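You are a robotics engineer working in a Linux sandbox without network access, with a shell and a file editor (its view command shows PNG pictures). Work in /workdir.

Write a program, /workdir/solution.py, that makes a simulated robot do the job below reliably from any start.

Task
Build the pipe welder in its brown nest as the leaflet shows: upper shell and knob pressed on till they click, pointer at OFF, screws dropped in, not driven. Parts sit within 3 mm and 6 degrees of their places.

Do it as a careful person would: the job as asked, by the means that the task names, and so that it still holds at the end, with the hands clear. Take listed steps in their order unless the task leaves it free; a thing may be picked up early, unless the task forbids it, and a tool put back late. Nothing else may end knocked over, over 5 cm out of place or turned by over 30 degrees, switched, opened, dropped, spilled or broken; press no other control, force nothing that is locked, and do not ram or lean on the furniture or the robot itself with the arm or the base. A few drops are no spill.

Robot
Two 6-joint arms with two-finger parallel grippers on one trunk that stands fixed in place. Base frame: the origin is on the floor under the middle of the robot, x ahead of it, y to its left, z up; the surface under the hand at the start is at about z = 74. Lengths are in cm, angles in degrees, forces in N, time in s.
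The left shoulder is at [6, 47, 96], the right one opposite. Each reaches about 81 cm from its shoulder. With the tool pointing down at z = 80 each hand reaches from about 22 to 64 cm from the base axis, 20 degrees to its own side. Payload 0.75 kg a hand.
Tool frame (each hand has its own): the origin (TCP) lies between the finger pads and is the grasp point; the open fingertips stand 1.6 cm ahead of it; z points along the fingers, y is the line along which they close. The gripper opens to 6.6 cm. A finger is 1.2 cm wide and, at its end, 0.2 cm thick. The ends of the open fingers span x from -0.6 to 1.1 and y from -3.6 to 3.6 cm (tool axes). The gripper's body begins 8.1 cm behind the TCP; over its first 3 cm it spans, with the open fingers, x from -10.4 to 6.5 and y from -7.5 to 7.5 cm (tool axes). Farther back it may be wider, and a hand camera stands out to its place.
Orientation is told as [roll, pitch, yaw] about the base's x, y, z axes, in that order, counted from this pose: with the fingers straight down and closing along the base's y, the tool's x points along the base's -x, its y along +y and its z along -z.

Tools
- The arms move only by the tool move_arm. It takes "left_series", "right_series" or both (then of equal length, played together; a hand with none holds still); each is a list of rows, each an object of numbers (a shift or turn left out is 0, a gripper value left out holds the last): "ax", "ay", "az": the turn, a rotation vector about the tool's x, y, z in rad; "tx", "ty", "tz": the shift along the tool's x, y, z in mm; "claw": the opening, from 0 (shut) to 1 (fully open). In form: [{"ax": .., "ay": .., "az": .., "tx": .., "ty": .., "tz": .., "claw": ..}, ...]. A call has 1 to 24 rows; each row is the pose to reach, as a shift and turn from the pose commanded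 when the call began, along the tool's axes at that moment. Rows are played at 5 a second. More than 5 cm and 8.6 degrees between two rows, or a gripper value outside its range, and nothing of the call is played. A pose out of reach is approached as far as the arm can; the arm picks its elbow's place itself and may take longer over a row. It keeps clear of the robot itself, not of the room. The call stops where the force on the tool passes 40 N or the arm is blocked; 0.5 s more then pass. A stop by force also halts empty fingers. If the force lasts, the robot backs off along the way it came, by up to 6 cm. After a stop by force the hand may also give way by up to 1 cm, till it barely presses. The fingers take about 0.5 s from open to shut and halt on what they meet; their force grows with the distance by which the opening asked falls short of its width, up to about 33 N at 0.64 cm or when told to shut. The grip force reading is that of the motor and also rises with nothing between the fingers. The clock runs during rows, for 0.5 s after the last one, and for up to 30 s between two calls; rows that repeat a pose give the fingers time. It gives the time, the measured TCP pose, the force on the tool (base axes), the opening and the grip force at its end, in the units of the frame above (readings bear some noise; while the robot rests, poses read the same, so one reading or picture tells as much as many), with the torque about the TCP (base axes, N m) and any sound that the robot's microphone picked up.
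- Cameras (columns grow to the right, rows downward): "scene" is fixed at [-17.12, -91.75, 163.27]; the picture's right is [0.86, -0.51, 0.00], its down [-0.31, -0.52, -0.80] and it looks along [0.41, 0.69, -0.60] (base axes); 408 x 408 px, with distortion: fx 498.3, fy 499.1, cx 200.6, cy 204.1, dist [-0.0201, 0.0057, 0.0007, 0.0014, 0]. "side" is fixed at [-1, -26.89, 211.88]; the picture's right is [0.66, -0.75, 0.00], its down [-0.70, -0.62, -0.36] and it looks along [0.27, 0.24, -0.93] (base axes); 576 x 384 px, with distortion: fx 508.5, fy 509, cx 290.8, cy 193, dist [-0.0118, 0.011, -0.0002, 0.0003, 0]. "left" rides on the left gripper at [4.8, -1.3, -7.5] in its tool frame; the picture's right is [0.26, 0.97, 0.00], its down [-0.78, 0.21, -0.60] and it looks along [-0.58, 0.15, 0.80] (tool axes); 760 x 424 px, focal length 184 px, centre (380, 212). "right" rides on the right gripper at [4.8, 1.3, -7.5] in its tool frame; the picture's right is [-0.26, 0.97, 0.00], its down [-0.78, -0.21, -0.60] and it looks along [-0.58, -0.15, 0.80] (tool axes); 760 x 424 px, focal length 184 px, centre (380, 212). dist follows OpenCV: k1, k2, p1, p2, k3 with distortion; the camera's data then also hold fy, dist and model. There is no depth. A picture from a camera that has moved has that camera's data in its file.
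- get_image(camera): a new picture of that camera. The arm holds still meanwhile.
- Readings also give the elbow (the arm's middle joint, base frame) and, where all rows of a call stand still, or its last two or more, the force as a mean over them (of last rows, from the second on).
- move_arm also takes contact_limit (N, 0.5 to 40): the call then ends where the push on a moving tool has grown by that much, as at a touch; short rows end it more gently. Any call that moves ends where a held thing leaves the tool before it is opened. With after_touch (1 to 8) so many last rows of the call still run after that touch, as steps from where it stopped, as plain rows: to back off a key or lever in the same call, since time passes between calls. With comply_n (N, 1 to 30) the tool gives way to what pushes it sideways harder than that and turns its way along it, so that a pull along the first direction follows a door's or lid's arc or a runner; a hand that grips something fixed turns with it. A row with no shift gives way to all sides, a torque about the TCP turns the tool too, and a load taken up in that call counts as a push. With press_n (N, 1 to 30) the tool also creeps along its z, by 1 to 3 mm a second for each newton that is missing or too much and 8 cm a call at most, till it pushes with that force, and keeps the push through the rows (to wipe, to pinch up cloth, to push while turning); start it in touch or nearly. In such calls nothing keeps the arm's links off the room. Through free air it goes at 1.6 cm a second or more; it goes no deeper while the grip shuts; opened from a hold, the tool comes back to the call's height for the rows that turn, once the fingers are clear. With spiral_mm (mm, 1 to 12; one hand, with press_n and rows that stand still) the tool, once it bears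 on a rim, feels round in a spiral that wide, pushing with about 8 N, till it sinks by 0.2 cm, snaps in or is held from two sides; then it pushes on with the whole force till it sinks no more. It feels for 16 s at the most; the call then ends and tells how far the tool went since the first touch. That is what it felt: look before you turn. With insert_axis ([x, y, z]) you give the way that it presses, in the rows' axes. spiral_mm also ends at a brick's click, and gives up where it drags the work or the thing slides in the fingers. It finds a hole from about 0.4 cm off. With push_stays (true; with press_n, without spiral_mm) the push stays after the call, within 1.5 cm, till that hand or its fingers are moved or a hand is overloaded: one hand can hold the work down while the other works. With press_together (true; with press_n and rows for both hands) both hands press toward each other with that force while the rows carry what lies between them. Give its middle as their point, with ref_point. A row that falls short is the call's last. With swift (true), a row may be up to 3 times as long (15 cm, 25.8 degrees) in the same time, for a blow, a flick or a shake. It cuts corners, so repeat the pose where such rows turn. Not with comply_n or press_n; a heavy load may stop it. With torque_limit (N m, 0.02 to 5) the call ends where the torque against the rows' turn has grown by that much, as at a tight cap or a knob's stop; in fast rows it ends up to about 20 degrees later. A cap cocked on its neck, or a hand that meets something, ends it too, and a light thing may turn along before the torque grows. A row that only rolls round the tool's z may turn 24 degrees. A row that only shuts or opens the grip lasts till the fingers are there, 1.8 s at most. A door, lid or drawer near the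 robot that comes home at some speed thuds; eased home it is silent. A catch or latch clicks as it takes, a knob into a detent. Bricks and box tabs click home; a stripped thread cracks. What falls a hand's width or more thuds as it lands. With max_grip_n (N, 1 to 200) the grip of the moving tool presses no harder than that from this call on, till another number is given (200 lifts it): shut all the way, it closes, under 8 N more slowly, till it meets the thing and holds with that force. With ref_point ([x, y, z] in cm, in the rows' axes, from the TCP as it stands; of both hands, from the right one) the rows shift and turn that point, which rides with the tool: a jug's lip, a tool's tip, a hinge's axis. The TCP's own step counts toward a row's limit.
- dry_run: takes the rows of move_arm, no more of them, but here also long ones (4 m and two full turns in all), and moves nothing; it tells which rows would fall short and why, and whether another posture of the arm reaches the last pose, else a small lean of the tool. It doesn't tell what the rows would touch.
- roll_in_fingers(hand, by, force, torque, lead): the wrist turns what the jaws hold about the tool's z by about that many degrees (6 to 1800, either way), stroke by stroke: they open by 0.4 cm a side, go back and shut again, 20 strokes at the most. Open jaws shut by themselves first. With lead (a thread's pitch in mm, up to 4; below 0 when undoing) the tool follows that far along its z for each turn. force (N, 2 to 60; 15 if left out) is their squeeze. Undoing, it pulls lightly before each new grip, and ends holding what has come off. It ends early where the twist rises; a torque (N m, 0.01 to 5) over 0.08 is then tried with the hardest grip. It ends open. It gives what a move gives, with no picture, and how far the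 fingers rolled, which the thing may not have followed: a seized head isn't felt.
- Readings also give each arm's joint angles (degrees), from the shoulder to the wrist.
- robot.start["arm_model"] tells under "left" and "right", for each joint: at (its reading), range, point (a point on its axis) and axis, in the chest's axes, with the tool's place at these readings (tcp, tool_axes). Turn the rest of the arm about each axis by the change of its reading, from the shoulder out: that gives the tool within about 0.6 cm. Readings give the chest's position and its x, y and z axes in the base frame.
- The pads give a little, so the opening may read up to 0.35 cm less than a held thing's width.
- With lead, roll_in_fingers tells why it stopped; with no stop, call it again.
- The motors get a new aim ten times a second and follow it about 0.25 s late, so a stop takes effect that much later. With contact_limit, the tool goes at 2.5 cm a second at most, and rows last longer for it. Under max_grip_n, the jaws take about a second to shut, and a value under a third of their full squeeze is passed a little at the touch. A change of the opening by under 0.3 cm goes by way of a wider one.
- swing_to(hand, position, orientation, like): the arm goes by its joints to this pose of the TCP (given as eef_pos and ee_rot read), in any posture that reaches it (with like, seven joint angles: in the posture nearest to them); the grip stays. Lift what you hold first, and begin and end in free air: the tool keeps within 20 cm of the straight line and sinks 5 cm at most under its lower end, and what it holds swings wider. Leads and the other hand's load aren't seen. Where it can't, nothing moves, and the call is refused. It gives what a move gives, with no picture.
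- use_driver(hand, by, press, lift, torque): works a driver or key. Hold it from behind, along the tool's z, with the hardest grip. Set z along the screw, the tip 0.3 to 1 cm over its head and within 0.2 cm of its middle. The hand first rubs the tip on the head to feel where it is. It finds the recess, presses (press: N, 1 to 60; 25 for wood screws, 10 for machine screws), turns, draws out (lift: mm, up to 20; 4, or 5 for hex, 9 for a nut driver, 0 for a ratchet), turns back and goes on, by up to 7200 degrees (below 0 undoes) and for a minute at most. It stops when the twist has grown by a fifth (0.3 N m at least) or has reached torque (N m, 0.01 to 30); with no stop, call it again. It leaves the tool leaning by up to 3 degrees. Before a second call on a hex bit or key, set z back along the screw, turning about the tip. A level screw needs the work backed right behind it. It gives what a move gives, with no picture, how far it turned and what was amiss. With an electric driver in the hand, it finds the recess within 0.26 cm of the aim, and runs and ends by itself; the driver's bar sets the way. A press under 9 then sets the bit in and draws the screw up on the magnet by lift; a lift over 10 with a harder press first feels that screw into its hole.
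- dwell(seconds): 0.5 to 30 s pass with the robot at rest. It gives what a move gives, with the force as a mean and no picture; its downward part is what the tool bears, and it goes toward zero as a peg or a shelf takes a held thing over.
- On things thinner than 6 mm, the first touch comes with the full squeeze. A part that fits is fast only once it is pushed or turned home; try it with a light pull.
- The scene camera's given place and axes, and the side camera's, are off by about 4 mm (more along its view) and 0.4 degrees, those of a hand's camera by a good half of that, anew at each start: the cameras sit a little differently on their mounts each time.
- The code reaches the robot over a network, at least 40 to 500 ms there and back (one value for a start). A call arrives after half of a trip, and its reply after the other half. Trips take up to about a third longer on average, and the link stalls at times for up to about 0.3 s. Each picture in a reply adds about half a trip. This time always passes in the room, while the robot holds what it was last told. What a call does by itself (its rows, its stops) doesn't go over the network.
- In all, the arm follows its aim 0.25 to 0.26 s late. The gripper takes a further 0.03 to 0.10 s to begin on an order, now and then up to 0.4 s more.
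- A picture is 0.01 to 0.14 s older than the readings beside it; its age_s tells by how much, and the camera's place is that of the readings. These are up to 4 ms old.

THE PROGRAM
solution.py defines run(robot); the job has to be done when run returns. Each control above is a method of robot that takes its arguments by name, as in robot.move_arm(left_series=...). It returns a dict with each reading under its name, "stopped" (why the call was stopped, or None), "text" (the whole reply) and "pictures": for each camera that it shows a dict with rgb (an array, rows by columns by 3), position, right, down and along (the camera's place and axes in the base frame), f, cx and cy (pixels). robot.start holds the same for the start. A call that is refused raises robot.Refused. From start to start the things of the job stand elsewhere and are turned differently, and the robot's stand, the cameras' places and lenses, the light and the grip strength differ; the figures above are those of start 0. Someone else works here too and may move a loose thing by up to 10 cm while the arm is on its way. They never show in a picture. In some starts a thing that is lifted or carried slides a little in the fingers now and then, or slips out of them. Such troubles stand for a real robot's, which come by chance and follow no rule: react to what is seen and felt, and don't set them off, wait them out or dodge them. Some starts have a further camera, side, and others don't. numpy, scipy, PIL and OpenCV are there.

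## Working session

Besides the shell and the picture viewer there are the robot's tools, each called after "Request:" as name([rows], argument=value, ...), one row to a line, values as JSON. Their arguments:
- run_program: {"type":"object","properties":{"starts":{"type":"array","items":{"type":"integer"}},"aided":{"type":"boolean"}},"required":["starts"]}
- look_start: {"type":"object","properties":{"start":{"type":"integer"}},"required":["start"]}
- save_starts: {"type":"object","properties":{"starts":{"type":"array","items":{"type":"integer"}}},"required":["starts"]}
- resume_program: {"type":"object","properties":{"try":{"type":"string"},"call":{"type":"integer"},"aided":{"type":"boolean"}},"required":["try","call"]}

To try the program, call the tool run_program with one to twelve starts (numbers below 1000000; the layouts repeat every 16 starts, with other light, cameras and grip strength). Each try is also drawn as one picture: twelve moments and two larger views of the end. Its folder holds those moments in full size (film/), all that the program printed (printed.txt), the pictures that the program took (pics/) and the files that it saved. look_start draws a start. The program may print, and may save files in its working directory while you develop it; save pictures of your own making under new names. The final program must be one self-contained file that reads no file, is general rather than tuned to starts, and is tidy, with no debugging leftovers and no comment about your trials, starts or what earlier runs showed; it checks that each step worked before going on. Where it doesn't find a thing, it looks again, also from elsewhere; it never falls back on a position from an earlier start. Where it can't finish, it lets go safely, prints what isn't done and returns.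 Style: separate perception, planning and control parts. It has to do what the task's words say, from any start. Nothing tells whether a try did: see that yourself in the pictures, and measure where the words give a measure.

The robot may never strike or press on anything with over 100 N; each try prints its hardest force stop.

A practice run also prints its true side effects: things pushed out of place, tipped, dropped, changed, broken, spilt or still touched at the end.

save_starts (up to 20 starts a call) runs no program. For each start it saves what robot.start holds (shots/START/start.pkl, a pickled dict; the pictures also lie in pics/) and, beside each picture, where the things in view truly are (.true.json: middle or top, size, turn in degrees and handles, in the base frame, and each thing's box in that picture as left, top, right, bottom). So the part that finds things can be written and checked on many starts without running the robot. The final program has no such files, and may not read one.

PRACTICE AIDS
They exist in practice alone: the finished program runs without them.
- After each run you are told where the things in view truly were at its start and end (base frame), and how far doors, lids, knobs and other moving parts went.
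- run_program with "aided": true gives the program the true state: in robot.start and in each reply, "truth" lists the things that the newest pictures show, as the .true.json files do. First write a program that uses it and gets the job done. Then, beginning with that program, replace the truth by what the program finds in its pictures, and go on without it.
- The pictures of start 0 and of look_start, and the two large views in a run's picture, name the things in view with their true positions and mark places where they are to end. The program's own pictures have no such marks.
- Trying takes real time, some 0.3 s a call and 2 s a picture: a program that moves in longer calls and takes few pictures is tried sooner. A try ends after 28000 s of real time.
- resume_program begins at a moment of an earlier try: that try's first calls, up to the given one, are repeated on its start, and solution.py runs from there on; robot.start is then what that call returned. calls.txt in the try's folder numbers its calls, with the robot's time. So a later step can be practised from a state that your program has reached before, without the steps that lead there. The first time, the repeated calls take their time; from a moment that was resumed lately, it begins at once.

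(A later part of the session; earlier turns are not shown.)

```bash
cd /workdir; sed -n 330,610p src/j_work.py; cat src/k_run.py
```

```text
        top = apply(load.place(), load.kind.skin)[:, 2].max()
        arm.relax()
        self.load, gap = None, judge.widest(tool, width)
        arm.set_gap(gap)
        note("open", gap, arm.gap, arm.grip, arm.force[2])
        if arm.gap > gap + 0.05 and arm.grip > 1.5:
            gap = min(arm.gap + 0.4, FULL_GAP)
            arm.set_gap(gap)
        wider = judge.widest(shifted(tool, 0.5 * UP), width)
        if wider > gap + 0.3:
            arm.rise(0.6)
            arm.set_gap(wider)
        arm.rise(max(top - apply(arm.tool, finger_points(arm.gap))[:, 2].min() + 1.0, 1.0))

    def land(self, load):
        """Lowers a load onto its seat's rim, or past it."""
        kind = load.kind
        hover = kind.entry + (0.3 if kind.big else 0.25)
        load.arm.home_in(shifted(load.landing(), hover * UP) @ load.hand(), apply(load.held, kind.nose), 0.08, 0.15, 3)
        load.lower(kind.sure, TOUCH, 0.19)

    def feel_round(self, load):
        """Slides a load that lightly bears on a rim to and fro, and follows it down where it gives."""
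        arm, (across, along) = load.arm, load.sides()
        if load.bearing() > 6:
            arm.push(UP * min(0.035 * (load.bearing() - 4), 0.3))
        if not load.kind.slant:
            toward = unit(load.miss() * [1, 1, 0])
            arm.sweep(*[toward * reach for reach in (0.2, 0.35, 0.35, 0, 0)])
            load.lower(load.kind.sure, TOUCH - 1, 0.15)
        if not load.entered():
            miss = load.miss() * [1, 1, 0]
            middle, end = miss @ across, miss @ along - 0.24
            arm.sweep(*[across * (middle + side) + along * reach for side, reach in zip(
                [0.3, 0.3, -0.3, -0.3] * 3, np.linspace(end + 0.42, end, 12))], miss - 0.1 * along, miss - 0.1 * UP)
            load.lower(load.kind.sure, TOUCH, 0.15)

    def try_entry(self, load):
        """Lands a load on its seat and feels for the way in. Tells whether it went in."""
        self.land(load)
        trace = [state(load)]
        rim = load.height()
        for attempt in range(2):
            before = load.height()
            if not load.entered():
                self.feel_round(load)
                trace += [state(load)]
            if load.height() > before - 0.1:
                break
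        note("TRY", load.name, "IN" if load.entered() else "no", *trace)
        if load.entered():
            return True
        load.touched_at(rim)
        return False

    def push_home(self, load):
        """Takes a load that has entered down to where it can be let go. Tells whether it got there."""
        arm, kind, heard = load.arm, load.kind, len(load.arm.sounds)
        if not kind.stem:
            load.refine(self.lookout.look(arm, load), self.scene)
        note("in", state(load), lean_of(load.place()))
        if load.height() > kind.entry - 0.12 or lean_of(load.place()) > kind.slant + 4:
            return False
        load.lower(kind.drop, 7.0)
        for wiggle in range(3):
            if load.height() > kind.drop + 0.15 and len(arm.sounds) == heard:
                miss = load.miss() * [1, 1, 0]
                arm.sweep(*[miss + [x, y, 0] for x, y in circle(0, 0, 0.2, 6)], miss)
                load.lower(kind.drop, 7.0)
                note("wiggle", state(load))
        if load.name == "pointer knob" and load.height() < 0.35 and len(arm.sounds) == heard:
            load.lower(-0.3, 9.0)
        note("down", state(load))
        if kind.crown and load.tries and not kind.big:
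            return load.height() < kind.entry - 0.27 and length(load.miss()[:2]) < 0.2
        return load.height() < kind.drop + 0.25 and length(load.miss()[:2]) < 0.33

    def insert(self, load):
        """Brings a load into its seat, as deep as it can be let go."""
        arm, kind = load.arm, load.kind
        self.carry(load, kind.entry + 1.2)
        while not (self.try_entry(load) and self.push_home(load)):
            load.tries += 1
            if load.tries % (6 if kind.stands else 16) == 0:
                raise Mishap("the %s doesn't go in" % load.name)
            arm.rise(max(kind.entry + 0.7 - load.height(), 0.3))
            if kind.stem:
                load.views = [self.lookout.look(arm, load)]
                arm.rise(1.0)
            self.sight(load)
            if not self.is_reachable(load):
                self.carry(load, kind.entry + 1.2)

    def aim_screw(self, load):
        """Measures a screw against the plain top of the shell, then brings it over its hole and measures that."""
        arm, plain = load.arm, apply(self.scene.shell(), PLAIN_TOP)
        tool = load.tool_at(CRUISE - load.goal[2, 3])
        shown = shifted(tool, plain - (CRUISE - plain[2]) * load.ray(tool) - apply(tool, load.held[:3, 3]))
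        cruise = apply(tool, TIP)[2]
        arm.travel(shown if Judge(None).reach(arm, shown, 0) is not None else tool, None, cruise)
        load.refine(self.lookout.look(arm, load), self.scene)
        arm.travel(load.tool_at(load.kind.entry + 1.2), None, cruise)
        self.sight(load)

    def try_hole(self, load):
        """Lets a screw down at its hole, and checks by a look that it goes in. Tells whether it did."""
        kind, touch = load.kind, load.come_down()
        note("TRY", load.name, "IN" if load.entered() else "no", 10 * (touch - load.goal[:3, 3])[:2], state(load))
        if not load.entered():
            load.stand_over(load.missed(touch), 0.2)
            load.lower(kind.entry - 0.55, TOUCH, 0.2)
            note("stood", state(load), lean_of(load.place()))
        if not load.entered():
            return False
        if not load.is_in_hole(self.lookout.look(load.arm, load), apply(self.scene.seat(load.name), kind.entry * UP)):
            load.missed(touch)
            return False
        load.stand_over(load.goal[:3, 3], 0.15)
        load.lower(kind.drop, 7.0)
        note("down", state(load))
        return load.height() < kind.entry - 0.75

    def drop_in(self, load):
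        """Brings a screw into its hole, as deep as it can be let go."""
        self.aim_screw(load)
        while not self.try_hole(load):
            load.tries += 1
            if load.tries % 16 == 0:
                raise Mishap("the %s doesn't go in" % load.name)
            load.arm.rise(max(load.kind.entry + 0.7 - load.height(), 0.3))
            self.aim_screw(load)

    def is_seated(self, name, arm):
        """Checks with a look whether a part that was let go sits in its seat."""
        arm.set_gap(max(arm.gap, min(arm.gap + 1.5, 4.0)))
        found = self.lookout.standing(name, [self.lookout.look(arm)], self.scene.places[name])
        if found is None or not found.plausible:
            return False
        self.scene.places[name] = found.place
        return self.scene.in_seat(name)

    def catches(self):
        """How many catches hold, going by the sounds."""
        return self.lookout.sounds.count("snap") - self.lookout.sounds.count("pop")

    def press(self, point, force, way):
        """Presses on a point with shut fingertips, till something clicks, a force is reached or a way is made."""
        choice = Judge(self.scene.relief()).pressing(self.arms, point + 0.3 * UP)
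        if choice is None:
            return
        arm, tool = choice
        self.lookout.use(arm)
        arm.travel(shifted(tool, 1.5 * UP), 0, CRUISE)
        view, before = self.lookout.look(arm), self.catches()
        tool = arm.tool @ inverse(view.tool) @ tool
        arm.home_in(shifted(tool, 0.2 * UP), across=0.15, along=0.2, tries=2)
        for step in range(12):
            arm.sink(0.2)
            note("press", apply(arm.tool, TIP) - point, arm.force, arm.sounds)
            if arm.force[2] > force or self.catches() != before or tool[2, 3] - arm.tool[2, 3] > way + 0.3:
                break
        arm.rise(2.5)

    def tamp(self, name):
        """Presses lightly on a part that has stuck on the way into its seat."""
        crown = KINDS[name].crown
        point = apply(self.scene.places[name], crown)
        note("TAMP", name)
        self.press(point, 7.0, point[2] - apply(self.scene.seat(name), crown)[2] + 0.3)
        self.tamped = True

    def latch(self):
        """Presses the seated parts that have a catch until each has clicked. Tells whether they all hold."""
        names = [name for name in self.scene.seated if KINDS[name].buttons]
        for name in names[::-1]:
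            for button in KINDS[name].buttons:
                if self.catches() < len(names):
                    self.press(apply(self.scene.seat(name), button), HARDEST_PRESS, 1.0)
        return self.catches() >= len(names)

    def recover(self, keep=True):
        """Gets the hand clear after a mishap. What it still holds is stood on the bench, unless it would fall over."""
        load, arm = self.load, self.lookout.active
        if load is None and 0.05 < arm.gap < 6:
            arm.set_gap(arm.gap + 0.5)
        if load is not None:
            self.scene.places[load.name] = load.place()
            load.mishaps += 1
        arm.rise(max(1.0, CRUISE - 1 - apply(arm.tool, TIP)[2]))
        if load is not None and not load.is_held():
            self.load = None
        elif load is not None and (load.kind.stands or load.mishaps > 2 or not keep):
            load.move = Planner(self.scene, [arm], load.name).put_back(load.move, load.held)
            load.goal, load.twist = load.move.goal, pose()
            arm.travel(load.tool_at(2.0), None, CRUISE + 2)
            self.set_down(load)
        self.upset = False

    def take(self, name):
        """Plans a part's next move, and picks it up."""
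        move = Planner(self.scene, self.arms, name, self.failed).next_move()
        if move is None:
            raise Mishap("no hand can take the %s as it lies" % name)
        note("PLAN", name, move.arm.side, move.grasp.width, move.grasp.lean, move.twist, move.to_seat, move.cost)
        self.failed.append(move.grasp)
        self.tamped = False
        self.pick(name, move)

    def deliver(self, load):
        """Ends a load's move. Tells whether it then sits in its seat."""
        if not load.move.to_seat:
            self.carry(load, 1.5)
            self.set_down(load)
            self.failed.pop()
            return False
        (self.drop_in if load.kind.screw else self.insert)(load)
        self.scene.places[load.name] = self.target(load)
        self.let_go(load)
        return self.is_seated(load.name, load.arm)

    def advance(self, name, jammed):
        """Does what a part that is in sight needs next. Tells whether it then sits in its seat."""
        scene = self.scene
        if self.load is None:
            if scene.in_seat(name) and not jammed:
                return True
            if KINDS[name].crown and scene.over_seat(name) and not self.tamped:
                self.tamp(name)
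                return False
            self.take(name)
        return self.deliver(self.load)

    def install(self, name):
        """Does one part's step of the leaflet. Tells whether that worked."""
        scene, jammed, self.failed = self.scene, False, []
        for attempt in range(ATTEMPTS):
            note("ATTEMPT", name, attempt, snapshot=(self, name))
            try:
                if self.upset:
                    self.recover()
                if name not in scene.seated:
                    if self.load is None and not self.lookout.locate(name, attempt > 0):
                        return False
                    seated, jammed = self.advance(name, jammed), False
                    if not seated:
                        continue
                    scene.seat_part(name)
                if self.latch():
                    return True
                if KINDS[name].buttons:
                    scene.seated.remove(name)
                    jammed = True
            except Mishap as mishap:
                note("MISHAP", str(mishap))
                self.upset = True
        return False

    def withdraw(self):
        """Lets go of what is held and takes both hands away."""
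        for attempt in range(4):
            try:
                if self.upset or self.load:
                    self.recover(keep=False)
                for arm in self.arms:
                    self.lookout.park(arm)
                return
            except Mishap:
                self.upset = True


def pointing(head, point):
    """The pose of a screw with its head at one point and its shank toward another."""
    axis = unit(head - point)
    return pose(head, spin(unit(np.cross(UP, axis)) * np.arccos(min(axis[2], 1.0)))) @ pose(-RodSight.HEAD)


def pitched(held, degrees):
    """A held part's pose after it has turned about the line between the fingertips."""
    return pose(TIP) @ turn("y", degrees) @ pose(-TIP) @ held


def run(robot):
    lookout = Lookout(robot)
    try:
        lookout.prepare()
    except Mishap as mishap:
        print("Nothing is built:", mishap)
        return
    worker, steps = Worker(lookout), list(KINDS)
    while steps and worker.install(steps[0]):
        steps.pop(0)
    worker.withdraw()
    print("Not done: " + ", ".join(steps) if steps else "The pipe welder is built.")
```

```bash
cd /workdir; cat src/h_plan.py; cat src/dc_screw.py
```

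```text
# ======================================================================================
# Planning: grasps, and ways to bring a part to its seat
# ======================================================================================


def finger_points(gap):
    """Points on the fingers, in the tool's frame."""
    points = []
    for rise in np.r_[np.arange(0, 2.5, 0.2), np.arange(2.5, 7.1, 0.75)]:
        inner, outer = gap / 2 + FINGER_TAPER * rise, gap / 2 + 0.2 + 0.43 * min(rise, 5.6)
        xs = np.linspace(-0.13 - 0.365 * rise, 0.84 + (0.2 if rise < 5 else 0.3) * rise, 5 + int(rise))
        points += [(x, sign * y, TIP_Z - rise) for x in xs for y in (inner, outer) for sign in (-1, 1)]
    return np.array(points)


BODY_POINTS = np.array([(x, y, z) for z in (-8.1, -11.1, -15.0) for x, half in (
    (-10.4, 3.0), (-8.0, 3.0), (-5.5, 3.0), (-3.0, 7.5), (0.0, 7.5), (3.0, 7.5), (4.8, 3.5), (6.5, 3.5))
                        for y in np.linspace(-half, half, 7)])
BODY_GUARD = np.array([(9.1, 0, -9), (-6, 0, -9)] + [(x, side * y, -9) for side in (-1, 1)
                                                     for x, y in ((0, 10.7), (7, 7.5), (-4.5, 7.5))])
STAND_EDGE = 15.2
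BENCH_EDGE = -19.0
LEANS = (0, 8, -8, 16, -16, 24, -24, 32, -32, 40, -38, 46, -44, 52)
OPENING, LETTING_GO = 0.9, 0.36
DETOUR = 20.0


class Grasp:
    """A way to hold a part: hand is the tool's pose in the part's frame, bite the point's offset from the fingertips."""

    def __init__(self, cost, point, yaw, width, lean, bite, spare):
        self.cost, self.point, self.width, self.lean, self.spare = cost, np.array(point, float), width, lean, spare
        self.hand = pose(point) @ turn("z", yaw - 90) @ DOWN @ turn("y", -lean) @ pose(-TIP - bite)

    def gap(self, twist=0.0):
        """The opening with which the fingers come down."""
        return min(self.width + OPENING + abs(twist) / 40, FULL_GAP)

    def twisted(self, place, twist):
        """The pose into which the closing fingers turn a part."""
        pivot = apply(place, self.point)
        return pose(pivot) @ turn("z", twist) @ pose(-pivot) @ place


def grasps_of(kind, upright=True):
    leans = LEANS if upright else LEANS + (90, -90, 70, -70, 110, -110, 136, -136, 128, -128, 142, -142)
    if kind.screw and upright:
        leans = [lean for lean in leans if lean >= 0]
    return [Grasp(3 * rank + 12 * back + kind.big * max(0, abs(lean) - 20) + 30 * (kind.screw and lean < 16),
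                  point, yaw + flip, width, lean, kind.bite + back * UP, rank >= len(kind.grips))
            for rank, (point, yaw, width) in enumerate(kind.grips + kind.spare) for flip in (0, 180) for lean in leans
            for back in ((0,) if upright else (0, 0.2, 0.35))]


def tool_lean(tool):
    return 180 - lean_of(tool)


class Judge:
    """Rates poses of a hand among the things on the bench. Lower is better; None means impossible."""

    def __init__(self, relief):
        self.relief = relief
        self._fingers = {}

    def fingers_room(self, tool, gap, margin):
        gap = round(gap, 1)
        if gap not in self._fingers:
            self._fingers[gap] = finger_points(gap)
        return self.relief.room(apply(tool, self._fingers[gap]), margin)

    def widest(self, tool, width):
        """How wide there is room to open the fingers round a part."""
        spare = next((spare for spare in (1.2, 0.9, 0.7, 0.5) if self.fingers_room(tool, width + spare, 0.1) > 0), LETTING_GO)
        return min(width + spare, FULL_GAP)

    def opening(self, tool, least):
        """The opening with which the fingers best come down round a part."""
        spare = next((spare for spare in (0.9, 0.6, 0.3) if self.fingers_room(tool, least + spare, 0.4) > 0), 0)
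        return min(least + spare, FULL_GAP)

    def reach(self, arm, tool, lift):
        chain = arm.chain
        if chain.stretch(tool) < -4:
            return None
        for height in (lift, 0):
            joints = arm.calibration.joints(shifted(tool, height * UP))
            read = chain.forward(joints)
            if not chain.reaches(read, 0.7) or apply(read, BODY_GUARD)[:, 0].min() < STAND_EDGE:
                return None
        return (4 * max(0.0, 2.5 - chain.stretch(read)) + 1.5 * max(0.0, joints[1] - 65)
                + 0.2 * max(0.0, abs(joints[5]) - 140) + 0.5 * max(0.0, 30 - joints[4]))

    def hand(self, arm, tool, gap, lift, sink=0.0):
        """sink: how much higher than planned the hand may let go."""
        if tool[2, 2] > -0.56 or abs(tool[2, 1]) > 0.45:
            return None
        cost = self.reach(arm, tool, lift)
        if cost is None or self.relief.room(apply(tool, BODY_POINTS), 0.6) < 0.3:
            return None
        for margin, penalty in ((0.4, 0), (0.2, 4), (0.1, 10), (0.0, 25)):
            if self.fingers_room(tool, gap, margin) + sink > 0.02:
                return cost + penalty + 40 * abs(tool[2, 1])
        return None

    def best(self, arm, hand, places, gap, lift, lean_cost, sink=0.0):
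        """The cost and the best of some poses of a part that look alike."""
        rated = []
        for place in places:
            tool = place @ hand
            cost = self.hand(arm, tool, gap, lift, sink)
            if cost is not None:
                spun = abs(arm.chain.solve(tool)[5])
                rated.append((cost + lean_cost * tool_lean(tool) + 0.01 * spun, place))
        return min(rated, key=lambda item: item[0]) if rated else (None, None)

    def vantage(self, arm, point, distance, slope, spun, gap):
        """A free pose from which the camera has a point in view; slope tells how obliquely."""
        bearing = arm.chain.bearing(point)
        options = itertools.product(range(-20, 57, 4), range(-90, 91, 15), (0, 3, 6), (0, 2, 4, 6))
        for lean, swivel, farther, outward in sorted(options, key=lambda item: np.abs(item) @ (0.1, 0.05, 0.7, 0.7)):
            tool = turn("z", bearing) @ turn("y", -lean) @ turn("z", spun + swivel) @ DOWN
            aim = [4.8 - slope * (distance + farther), 0, distance + farther - 7.5]
            tool = shifted(tool, point + [outward, 0, 0] - apply(tool, aim))
            cost = self.reach(arm, tool, 0)
            if cost is not None and cost < 3 and self.relief.room(apply(tool, BODY_POINTS), 1.5) > 1.5 and \
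                    self.fingers_room(tool, gap, 1.0) > 1:
                return tool
        return None

    def pressing(self, arms, point):
        """The arm and the pose with which shut fingertips best press on a point, or None."""
        rated = []
        for arm, lean in itertools.product(arms, LEANS[:9]):
            hand = Grasp(0, (0, 0, 0.5 * abs(np.sin(np.radians(lean)))), 0, 0, lean, 0, False).hand
            cost, place = self.best(arm, hand, [flat_pose(*point, yaw) for yaw in range(0, 360, 20)], 0, 3.0, 0.5, 0.2)
            if cost is not None:
                rated.append((cost, arm, place @ hand))
        return min(rated, key=lambda item: item[0])[1:] if rated else None


class Move:
    """One pick and place: the arm, the grasp, and the part's pose before and after.

    twist: how far the closing fingers turn the part.
    """

    def __init__(self, cost, arm, grasp, start, twist, goal=None, to_seat=False):
        self.cost, self.arm, self.grasp, self.start, self.twist = cost, arm, grasp, start, twist
        self.goal, self.to_seat = goal, to_seat

    def ending(self, cost, goal, to_seat):
        return Move(self.cost + cost, self.arm, self.grasp, self.start, self.twist, goal, to_seat)


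def cheapest(moves):
    return min((move for move in moves if move is not None), key=lambda move: move.cost, default=None)


class Planner:
    """Finds the next move for a part: straight to its seat, or to a free spot from which that is easier.

    Grasps like those that have failed count as dearer.
    """

    def __init__(self, scene, arms, name, failed=()):
        self.scene, self.arms, self.name, self.kind = scene, arms, name, KINDS[name]
        self.judge = Judge(scene.relief(without=[name]))
        self.place = scene.places[name]
        self.grasps = grasps_of(self.kind, lean_of(self.place) < 45)
        for grasp, other in itertools.product(self.grasps, failed):
            grasp.cost += (other.width == grasp.width) * (10 if abs(other.lean - grasp.lean) < 10 else 5)
        seats = [scene.seat(name) @ twist for twist in self.kind.alike()]
        self.endings = []
        for arm, grasp in itertools.product(arms, self.grasps):
            cost, goal = self.judge.best(arm, grasp.hand, seats, grasp.width + LETTING_GO, self.kind.entry + 1.5, 0.35,
                                         self.kind.drop if self.kind.screw else min(0.3, self.kind.entry / 2))
            if cost is not None and not (grasp.spare and self.kind.stands):
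                self.endings.append((cost + 2 * DETOUR * grasp.spare, arm, grasp, goal))
        self.endings.sort(key=lambda item: item[0] + item[2].cost)

    def pick(self, arm, grasp, place, twists=(0,)):
        for twist in twists:
            starts = [place @ alike for alike in self.kind.alike(True)]
            turned = [grasp.twisted(start, twist) for start in starts] if twist else starts
            cost, best = self.judge.best(arm, grasp.hand, turned, grasp.gap(twist), 3.0, 0.2)
            if cost is not None:
                start = next(start for start, other in zip(starts, turned) if other is best)
                return Move(cost + grasp.cost + abs(twist), arm, grasp, start, twist)
        return None

    def picks(self, place, count, twists=(0,)):
        moves = [self.pick(arm, grasp, place, twists) for arm, grasp in itertools.product(self.arms, self.grasps)]
        return sorted(filter(None, moves), key=lambda move: move.cost)[:count]

    def put(self, picks, spots):
        """The best move that sets the part down in one of some poses."""
        rated = [(pick, self.judge.best(pick.arm, pick.grasp.hand, spots, pick.grasp.gap(), 3.0, 0.2)) for pick in picks]
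        return cheapest(pick.ending(cost + DETOUR, spot, False) for pick, (cost, spot) in rated if cost is not None)

    def direct(self, place):
        best = None
        for cost, arm, grasp, goal in self.endings:
            if best is not None and cost + grasp.cost >= best.cost:
                break
            pick = self.pick(arm, grasp, place)
            best = cheapest([best, pick and pick.ending(cost, goal, True)])
        return best

    def free_spots(self, side, near):
        """Poses of the part on one of its sides, on level ground with room round them, nearest to a point first."""
        kind, relief = self.kind, self.judge.relief
        side = shifted(side, -apply(side, kind.middle) * [1, 1, 0] - apply(side, kind.skin)[:, 2].min() * UP)
        body = np.unique(np.round(apply(side, kind.skin) * [2, 2, 0]) / 2, axis=0)
        base = body * (0.6 if kind.big else 2.0)
        grid = np.array(list(itertools.product(np.arange(-36, 39, 2.0), np.arange(-15, 12, 2.0), [0.0])))
        grid[:, 2] = relief.height(apply(self.scene.station, grid), 0.0)[0]
        for x, y, level in grid[np.argsort(np.linalg.norm(apply(self.scene.station, grid) - near, axis=1))]:
            for yaw in range(0, 360, 30) if level < 1.1 else ():
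                spot = flat_pose(x, y, level, yaw)
                points, spot = apply(spot, body), self.scene.station @ spot
                if points[:, 1].min() > BENCH_EDGE + 1 and points[:, 0].max() < 40 and \
                        relief.room(apply(spot, body), 0.8 if kind.big else 1.8) > -0.1 and \
                        relief.height(apply(spot, base), 0.0)[0].min() > level - 0.1:
                    yield spot @ side

    def detour(self, to_beat, twists=(0,)):
        """The best move to an upright pose from which the part can go to its seat."""
        picks = self.picks(self.place, None, twists)
        picks = [pick for pick in picks if abs(pick.grasp.lean) < 56][:14]
        if not picks or not self.endings:
            return None
        best, floor = None, DETOUR + picks[0].cost + self.endings[0][0]
        for count, spot in enumerate(self.free_spots(pose(), self.place[:3, 3]) if floor < to_beat else ()):
            way = 0.05 * length(spot[:3, 3] - self.place[:3, 3]) + 0.01 * count
            if floor + way + 2 >= to_beat:
                break
            move = self.put(picks, [spot])
            onward = self.direct(spot) if move is not None and move.cost + way < to_beat else None
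            if onward is not None and move.cost + onward.cost + way < to_beat:
                best, to_beat = move, move.cost + onward.cost + way
        return best

    def turn_round(self):
        """A move that lays a fallen part so that it can then be stood up, or taken to its seat."""
        picks = self.picks(self.place, 30)
        sides = [side for side, _ in self.kind.sides() if 45 < lean_of(side) < 135]
        if lean_of(self.place) < 135:
            sides = [min(sides, key=lambda side: length(side[2, :3] - self.place[2, :3]))]
        if self.kind.turns == ROUND:
            sides = [side @ alike for side in sides for alike in self.kind.alike()[::2]]
        standing = [grasp for grasp in self.grasps if 36 < abs(grasp.lean) < 56]
        for side in sides if picks else ():
            handy = picks[0].arm.chain.shoulder * [1, 0.6, 0] + [32, 0, BENCH_Z]
            for spot in itertools.islice(self.free_spots(side, handy), 240):
                move = self.put(picks, [spot])
                if move is not None and not self.kind.stands:
                    if self.direct(spot):
                        return move
                elif move is not None:
                    onward = filter(None, (self.pick(move.arm, grasp, spot) for grasp in standing))
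                    upright = [shifted(turn("z", yaw), apply(spot, self.kind.middle) * [1, 1, 0]
                                       + apply(spot, self.kind.skin)[:, 2].min() * UP) for yaw in range(0, 360, 30)]
                    if self.put(list(onward), upright):
                        return move
        return None

    def put_back(self, move, held):
        """A move that stands a held part on the bench, with the hand turned as it was meant to be if need be."""
        for hand in (inverse(held), move.grasp.hand):
            for spot in itertools.islice(self.free_spots(pose(), self.place[:3, 3]), 600):
                if self.judge.hand(move.arm, spot @ hand, move.grasp.gap(), 3.0) is not None:
                    return Move(0, move.arm, move.grasp, self.place, 0, spot @ hand @ held)
        return Move(0, move.arm, move.grasp, self.place, 0, move.start @ move.grasp.hand @ held)

    def next_move(self):
        if not self.kind.stands:
            return self.direct(self.place) or (self.turn_round() if lean_of(self.place) > 45 else None)
        if lean_of(self.place) > 45:
            return self.detour(np.inf) or self.turn_round()
        direct = self.direct(self.place)
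        return self.detour(np.inf if direct is None else direct.cost) or direct or self.detour(np.inf, (14, -14, 28, -28))


class RodSight:
    """A thin held part in some pictures. The fingers hide most of its edges, so it is found by its two ends,
    which stay put in the pictures while the ground moves.

    head and end tell how far its upper and lower ends lie from where they are expected, across the picture
    and up along the part. place is its expected pose in the last view.
    """

    STEP = 0.025
    HEAD = PIVOT = np.array([0.0, 0.0, 2.56])

    def __init__(self, views, place):
        self.views, self.place = views, place
        ray = unit(apply(place, self.HEAD / 2) - views[-1].eye)
        across = unit(np.cross(place[:3, 2], ray))
        self.axes = np.array([across, np.cross(ray, across)])
        self.slant = float(place[:3, 2] @ self.axes[1])
        self.head, self.end = np.zeros((2, 2))
        self.head_noise = self.end_noise = 1.0

    def _colours(self, point, offsets):
        pixels = self.views[-1].project(apply(self.place, point) + offsets @ self.axes)
        return np.array([view.colours(pixels) for view in self.views])

    def pose(self, slide, swing, closing):
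        """The part's likeliest pose, if it may have slid and its tip swung by so much since it was last measured."""
        pivot = apply(self.place, self.PIVOT)
        information = belief(slide, np.degrees(swing / self.PIVOT[2])) + np.outer(*[np.r_[closing, 0, 0, 0] / 0.02] * 2)
        pull = np.zeros(6)
        for point, offset, noise in ((self.HEAD, self.head, self.head_noise), (np.zeros(3), self.end, self.end_noise)):
            rows = np.c_[self.axes, np.cross(apply(self.place, point) - pivot, self.axes)] / noise
            information, pull = information + rows.T @ rows, pull + rows.T @ offset / noise
        return nudged(self.place @ pose(self.PIVOT), np.linalg.solve(information, pull)) @ pose(-self.PIVOT)


class ScrewSight(RodSight):
    """A held screw. Its shank shows as a band of one colour, unlike what lies to either side of it.

    sunk: how much of it a hole hides. clarity: how sharply the band ends.
    """

    CONTRASTS = np.array([[0.12, 0.12, 0.12], [0.7, -0.7, 0], [0.45, 0.45, -0.9]])

    def __init__(self, views, place, sunk=0.0):
        super().__init__(views, place)
        span = (self.HEAD[2] - sunk) * self.slant
        rises, sides = np.arange(max(span - 0.6, 0.3), -1.0, -self.STEP), np.arange(-0.7, 0.71, self.STEP)
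        middles = np.stack(np.broadcast_arrays(sides[:, None] * (1 - rises / max(span, 0.7)), rises), -1)
        votes = self._votes(sunk * UP, middles, (rises > 0.15) & (rises < 0.8))
        scores = np.cumsum(votes, 1) * self.STEP - 0.4 * rises ** 2 - 1.0 * sides[:, None] ** 2
        side, end = np.unravel_index(scores.argmax(), scores.shape)
        self.end = middles[side, end] - [0, 0.04]
        self.clarity = float(votes[side, max(end - 12, 0):end + 1].mean() - votes[side, end:end + 12].mean())
        self.end_noise = 0.05 / np.clip(self.clarity, 0.1, 0.9) ** 1.5

    def _votes(self, origin, middles, shank):
        """For points on some lines from the head, how much more they look like its shank than like the ground."""
        left, *inner, right = (self._colours(origin, middles + [side, 0]) @ self.CONTRASTS.T
                               for side in (-0.25, -0.06, 0, 0.06, 0.25))
        inner, between = np.mean(inner, 0), right - left
        spread = np.sum(between ** 2, -1)
        ground = left + np.clip(np.sum((inner - left) * between, -1) / (spread + 1), 0.1, 0.9)[..., None] * between
        own = np.median(inner[:, :, shank], (0, 2))[:, None]
        contrast = own - ground
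        strength = np.sum(contrast ** 2, -1)
        share = np.clip(np.sum((inner - ground) * contrast, -1) / (strength + 1), 0, 1)
        grey = np.interp(np.linalg.norm(own[..., 1:], axis=-1) / (own[..., 0] + 5), (0.8, 1.8), (1, 0))
        return ((2 * share * grey - 1) * strength / (strength + 200 + 0.15 * spread)).mean(0)


class StemSight(RodSight):
    """A held indicator. Its ends are where its hue stops."""

    HEAD, PIVOT = np.array([0.0, 0.0, 2.8]), np.array([0.0, 0.0, 1.95])

    def __init__(self, views, place, kind):
        super().__init__(views, place)
        extent = (apply(place, kind.shape.corners()) - apply(place, self.PIVOT)) @ self.axes[1]
        rises = np.arange(extent.min() - 1.0, extent.max() + 0.6, self.STEP)
        offsets = np.stack(np.broadcast_arrays(np.array([-0.12, 0, 0.12])[:, None], rises), -1)
        colours, channel = self._colours(self.PIVOT, offsets), int(np.argmax(kind.colours[0]))
        rest = np.delete(colours, channel, -1).max(-1) * (1.25 if channel == 0 else 1.0)
        hue = (colours[..., channel] - rest) / (colours.sum(-1) + 40)
        hue = hue.max(1).min(0)
        own = np.median(hue[np.abs(rises) < 0.2])
        if own > 0.06:
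            votes = np.clip(hue / own - 0.55, -0.25, 0.25) * self.STEP
            sums = np.cumsum(votes)
            head = rises[(sums - 0.1 * (rises - extent.max()) ** 2).argmax()] - extent.max() + 0.04
            end = rises[(sums + 0.05 * (rises - extent.min()) ** 2).argmin()] - extent.min() - 0.13
            if abs(end) > 0.2:
                self.head, self.end, self.head_noise, self.end_noise = np.array([0, head]), np.array([0, end]), 0.15, 0.08
```

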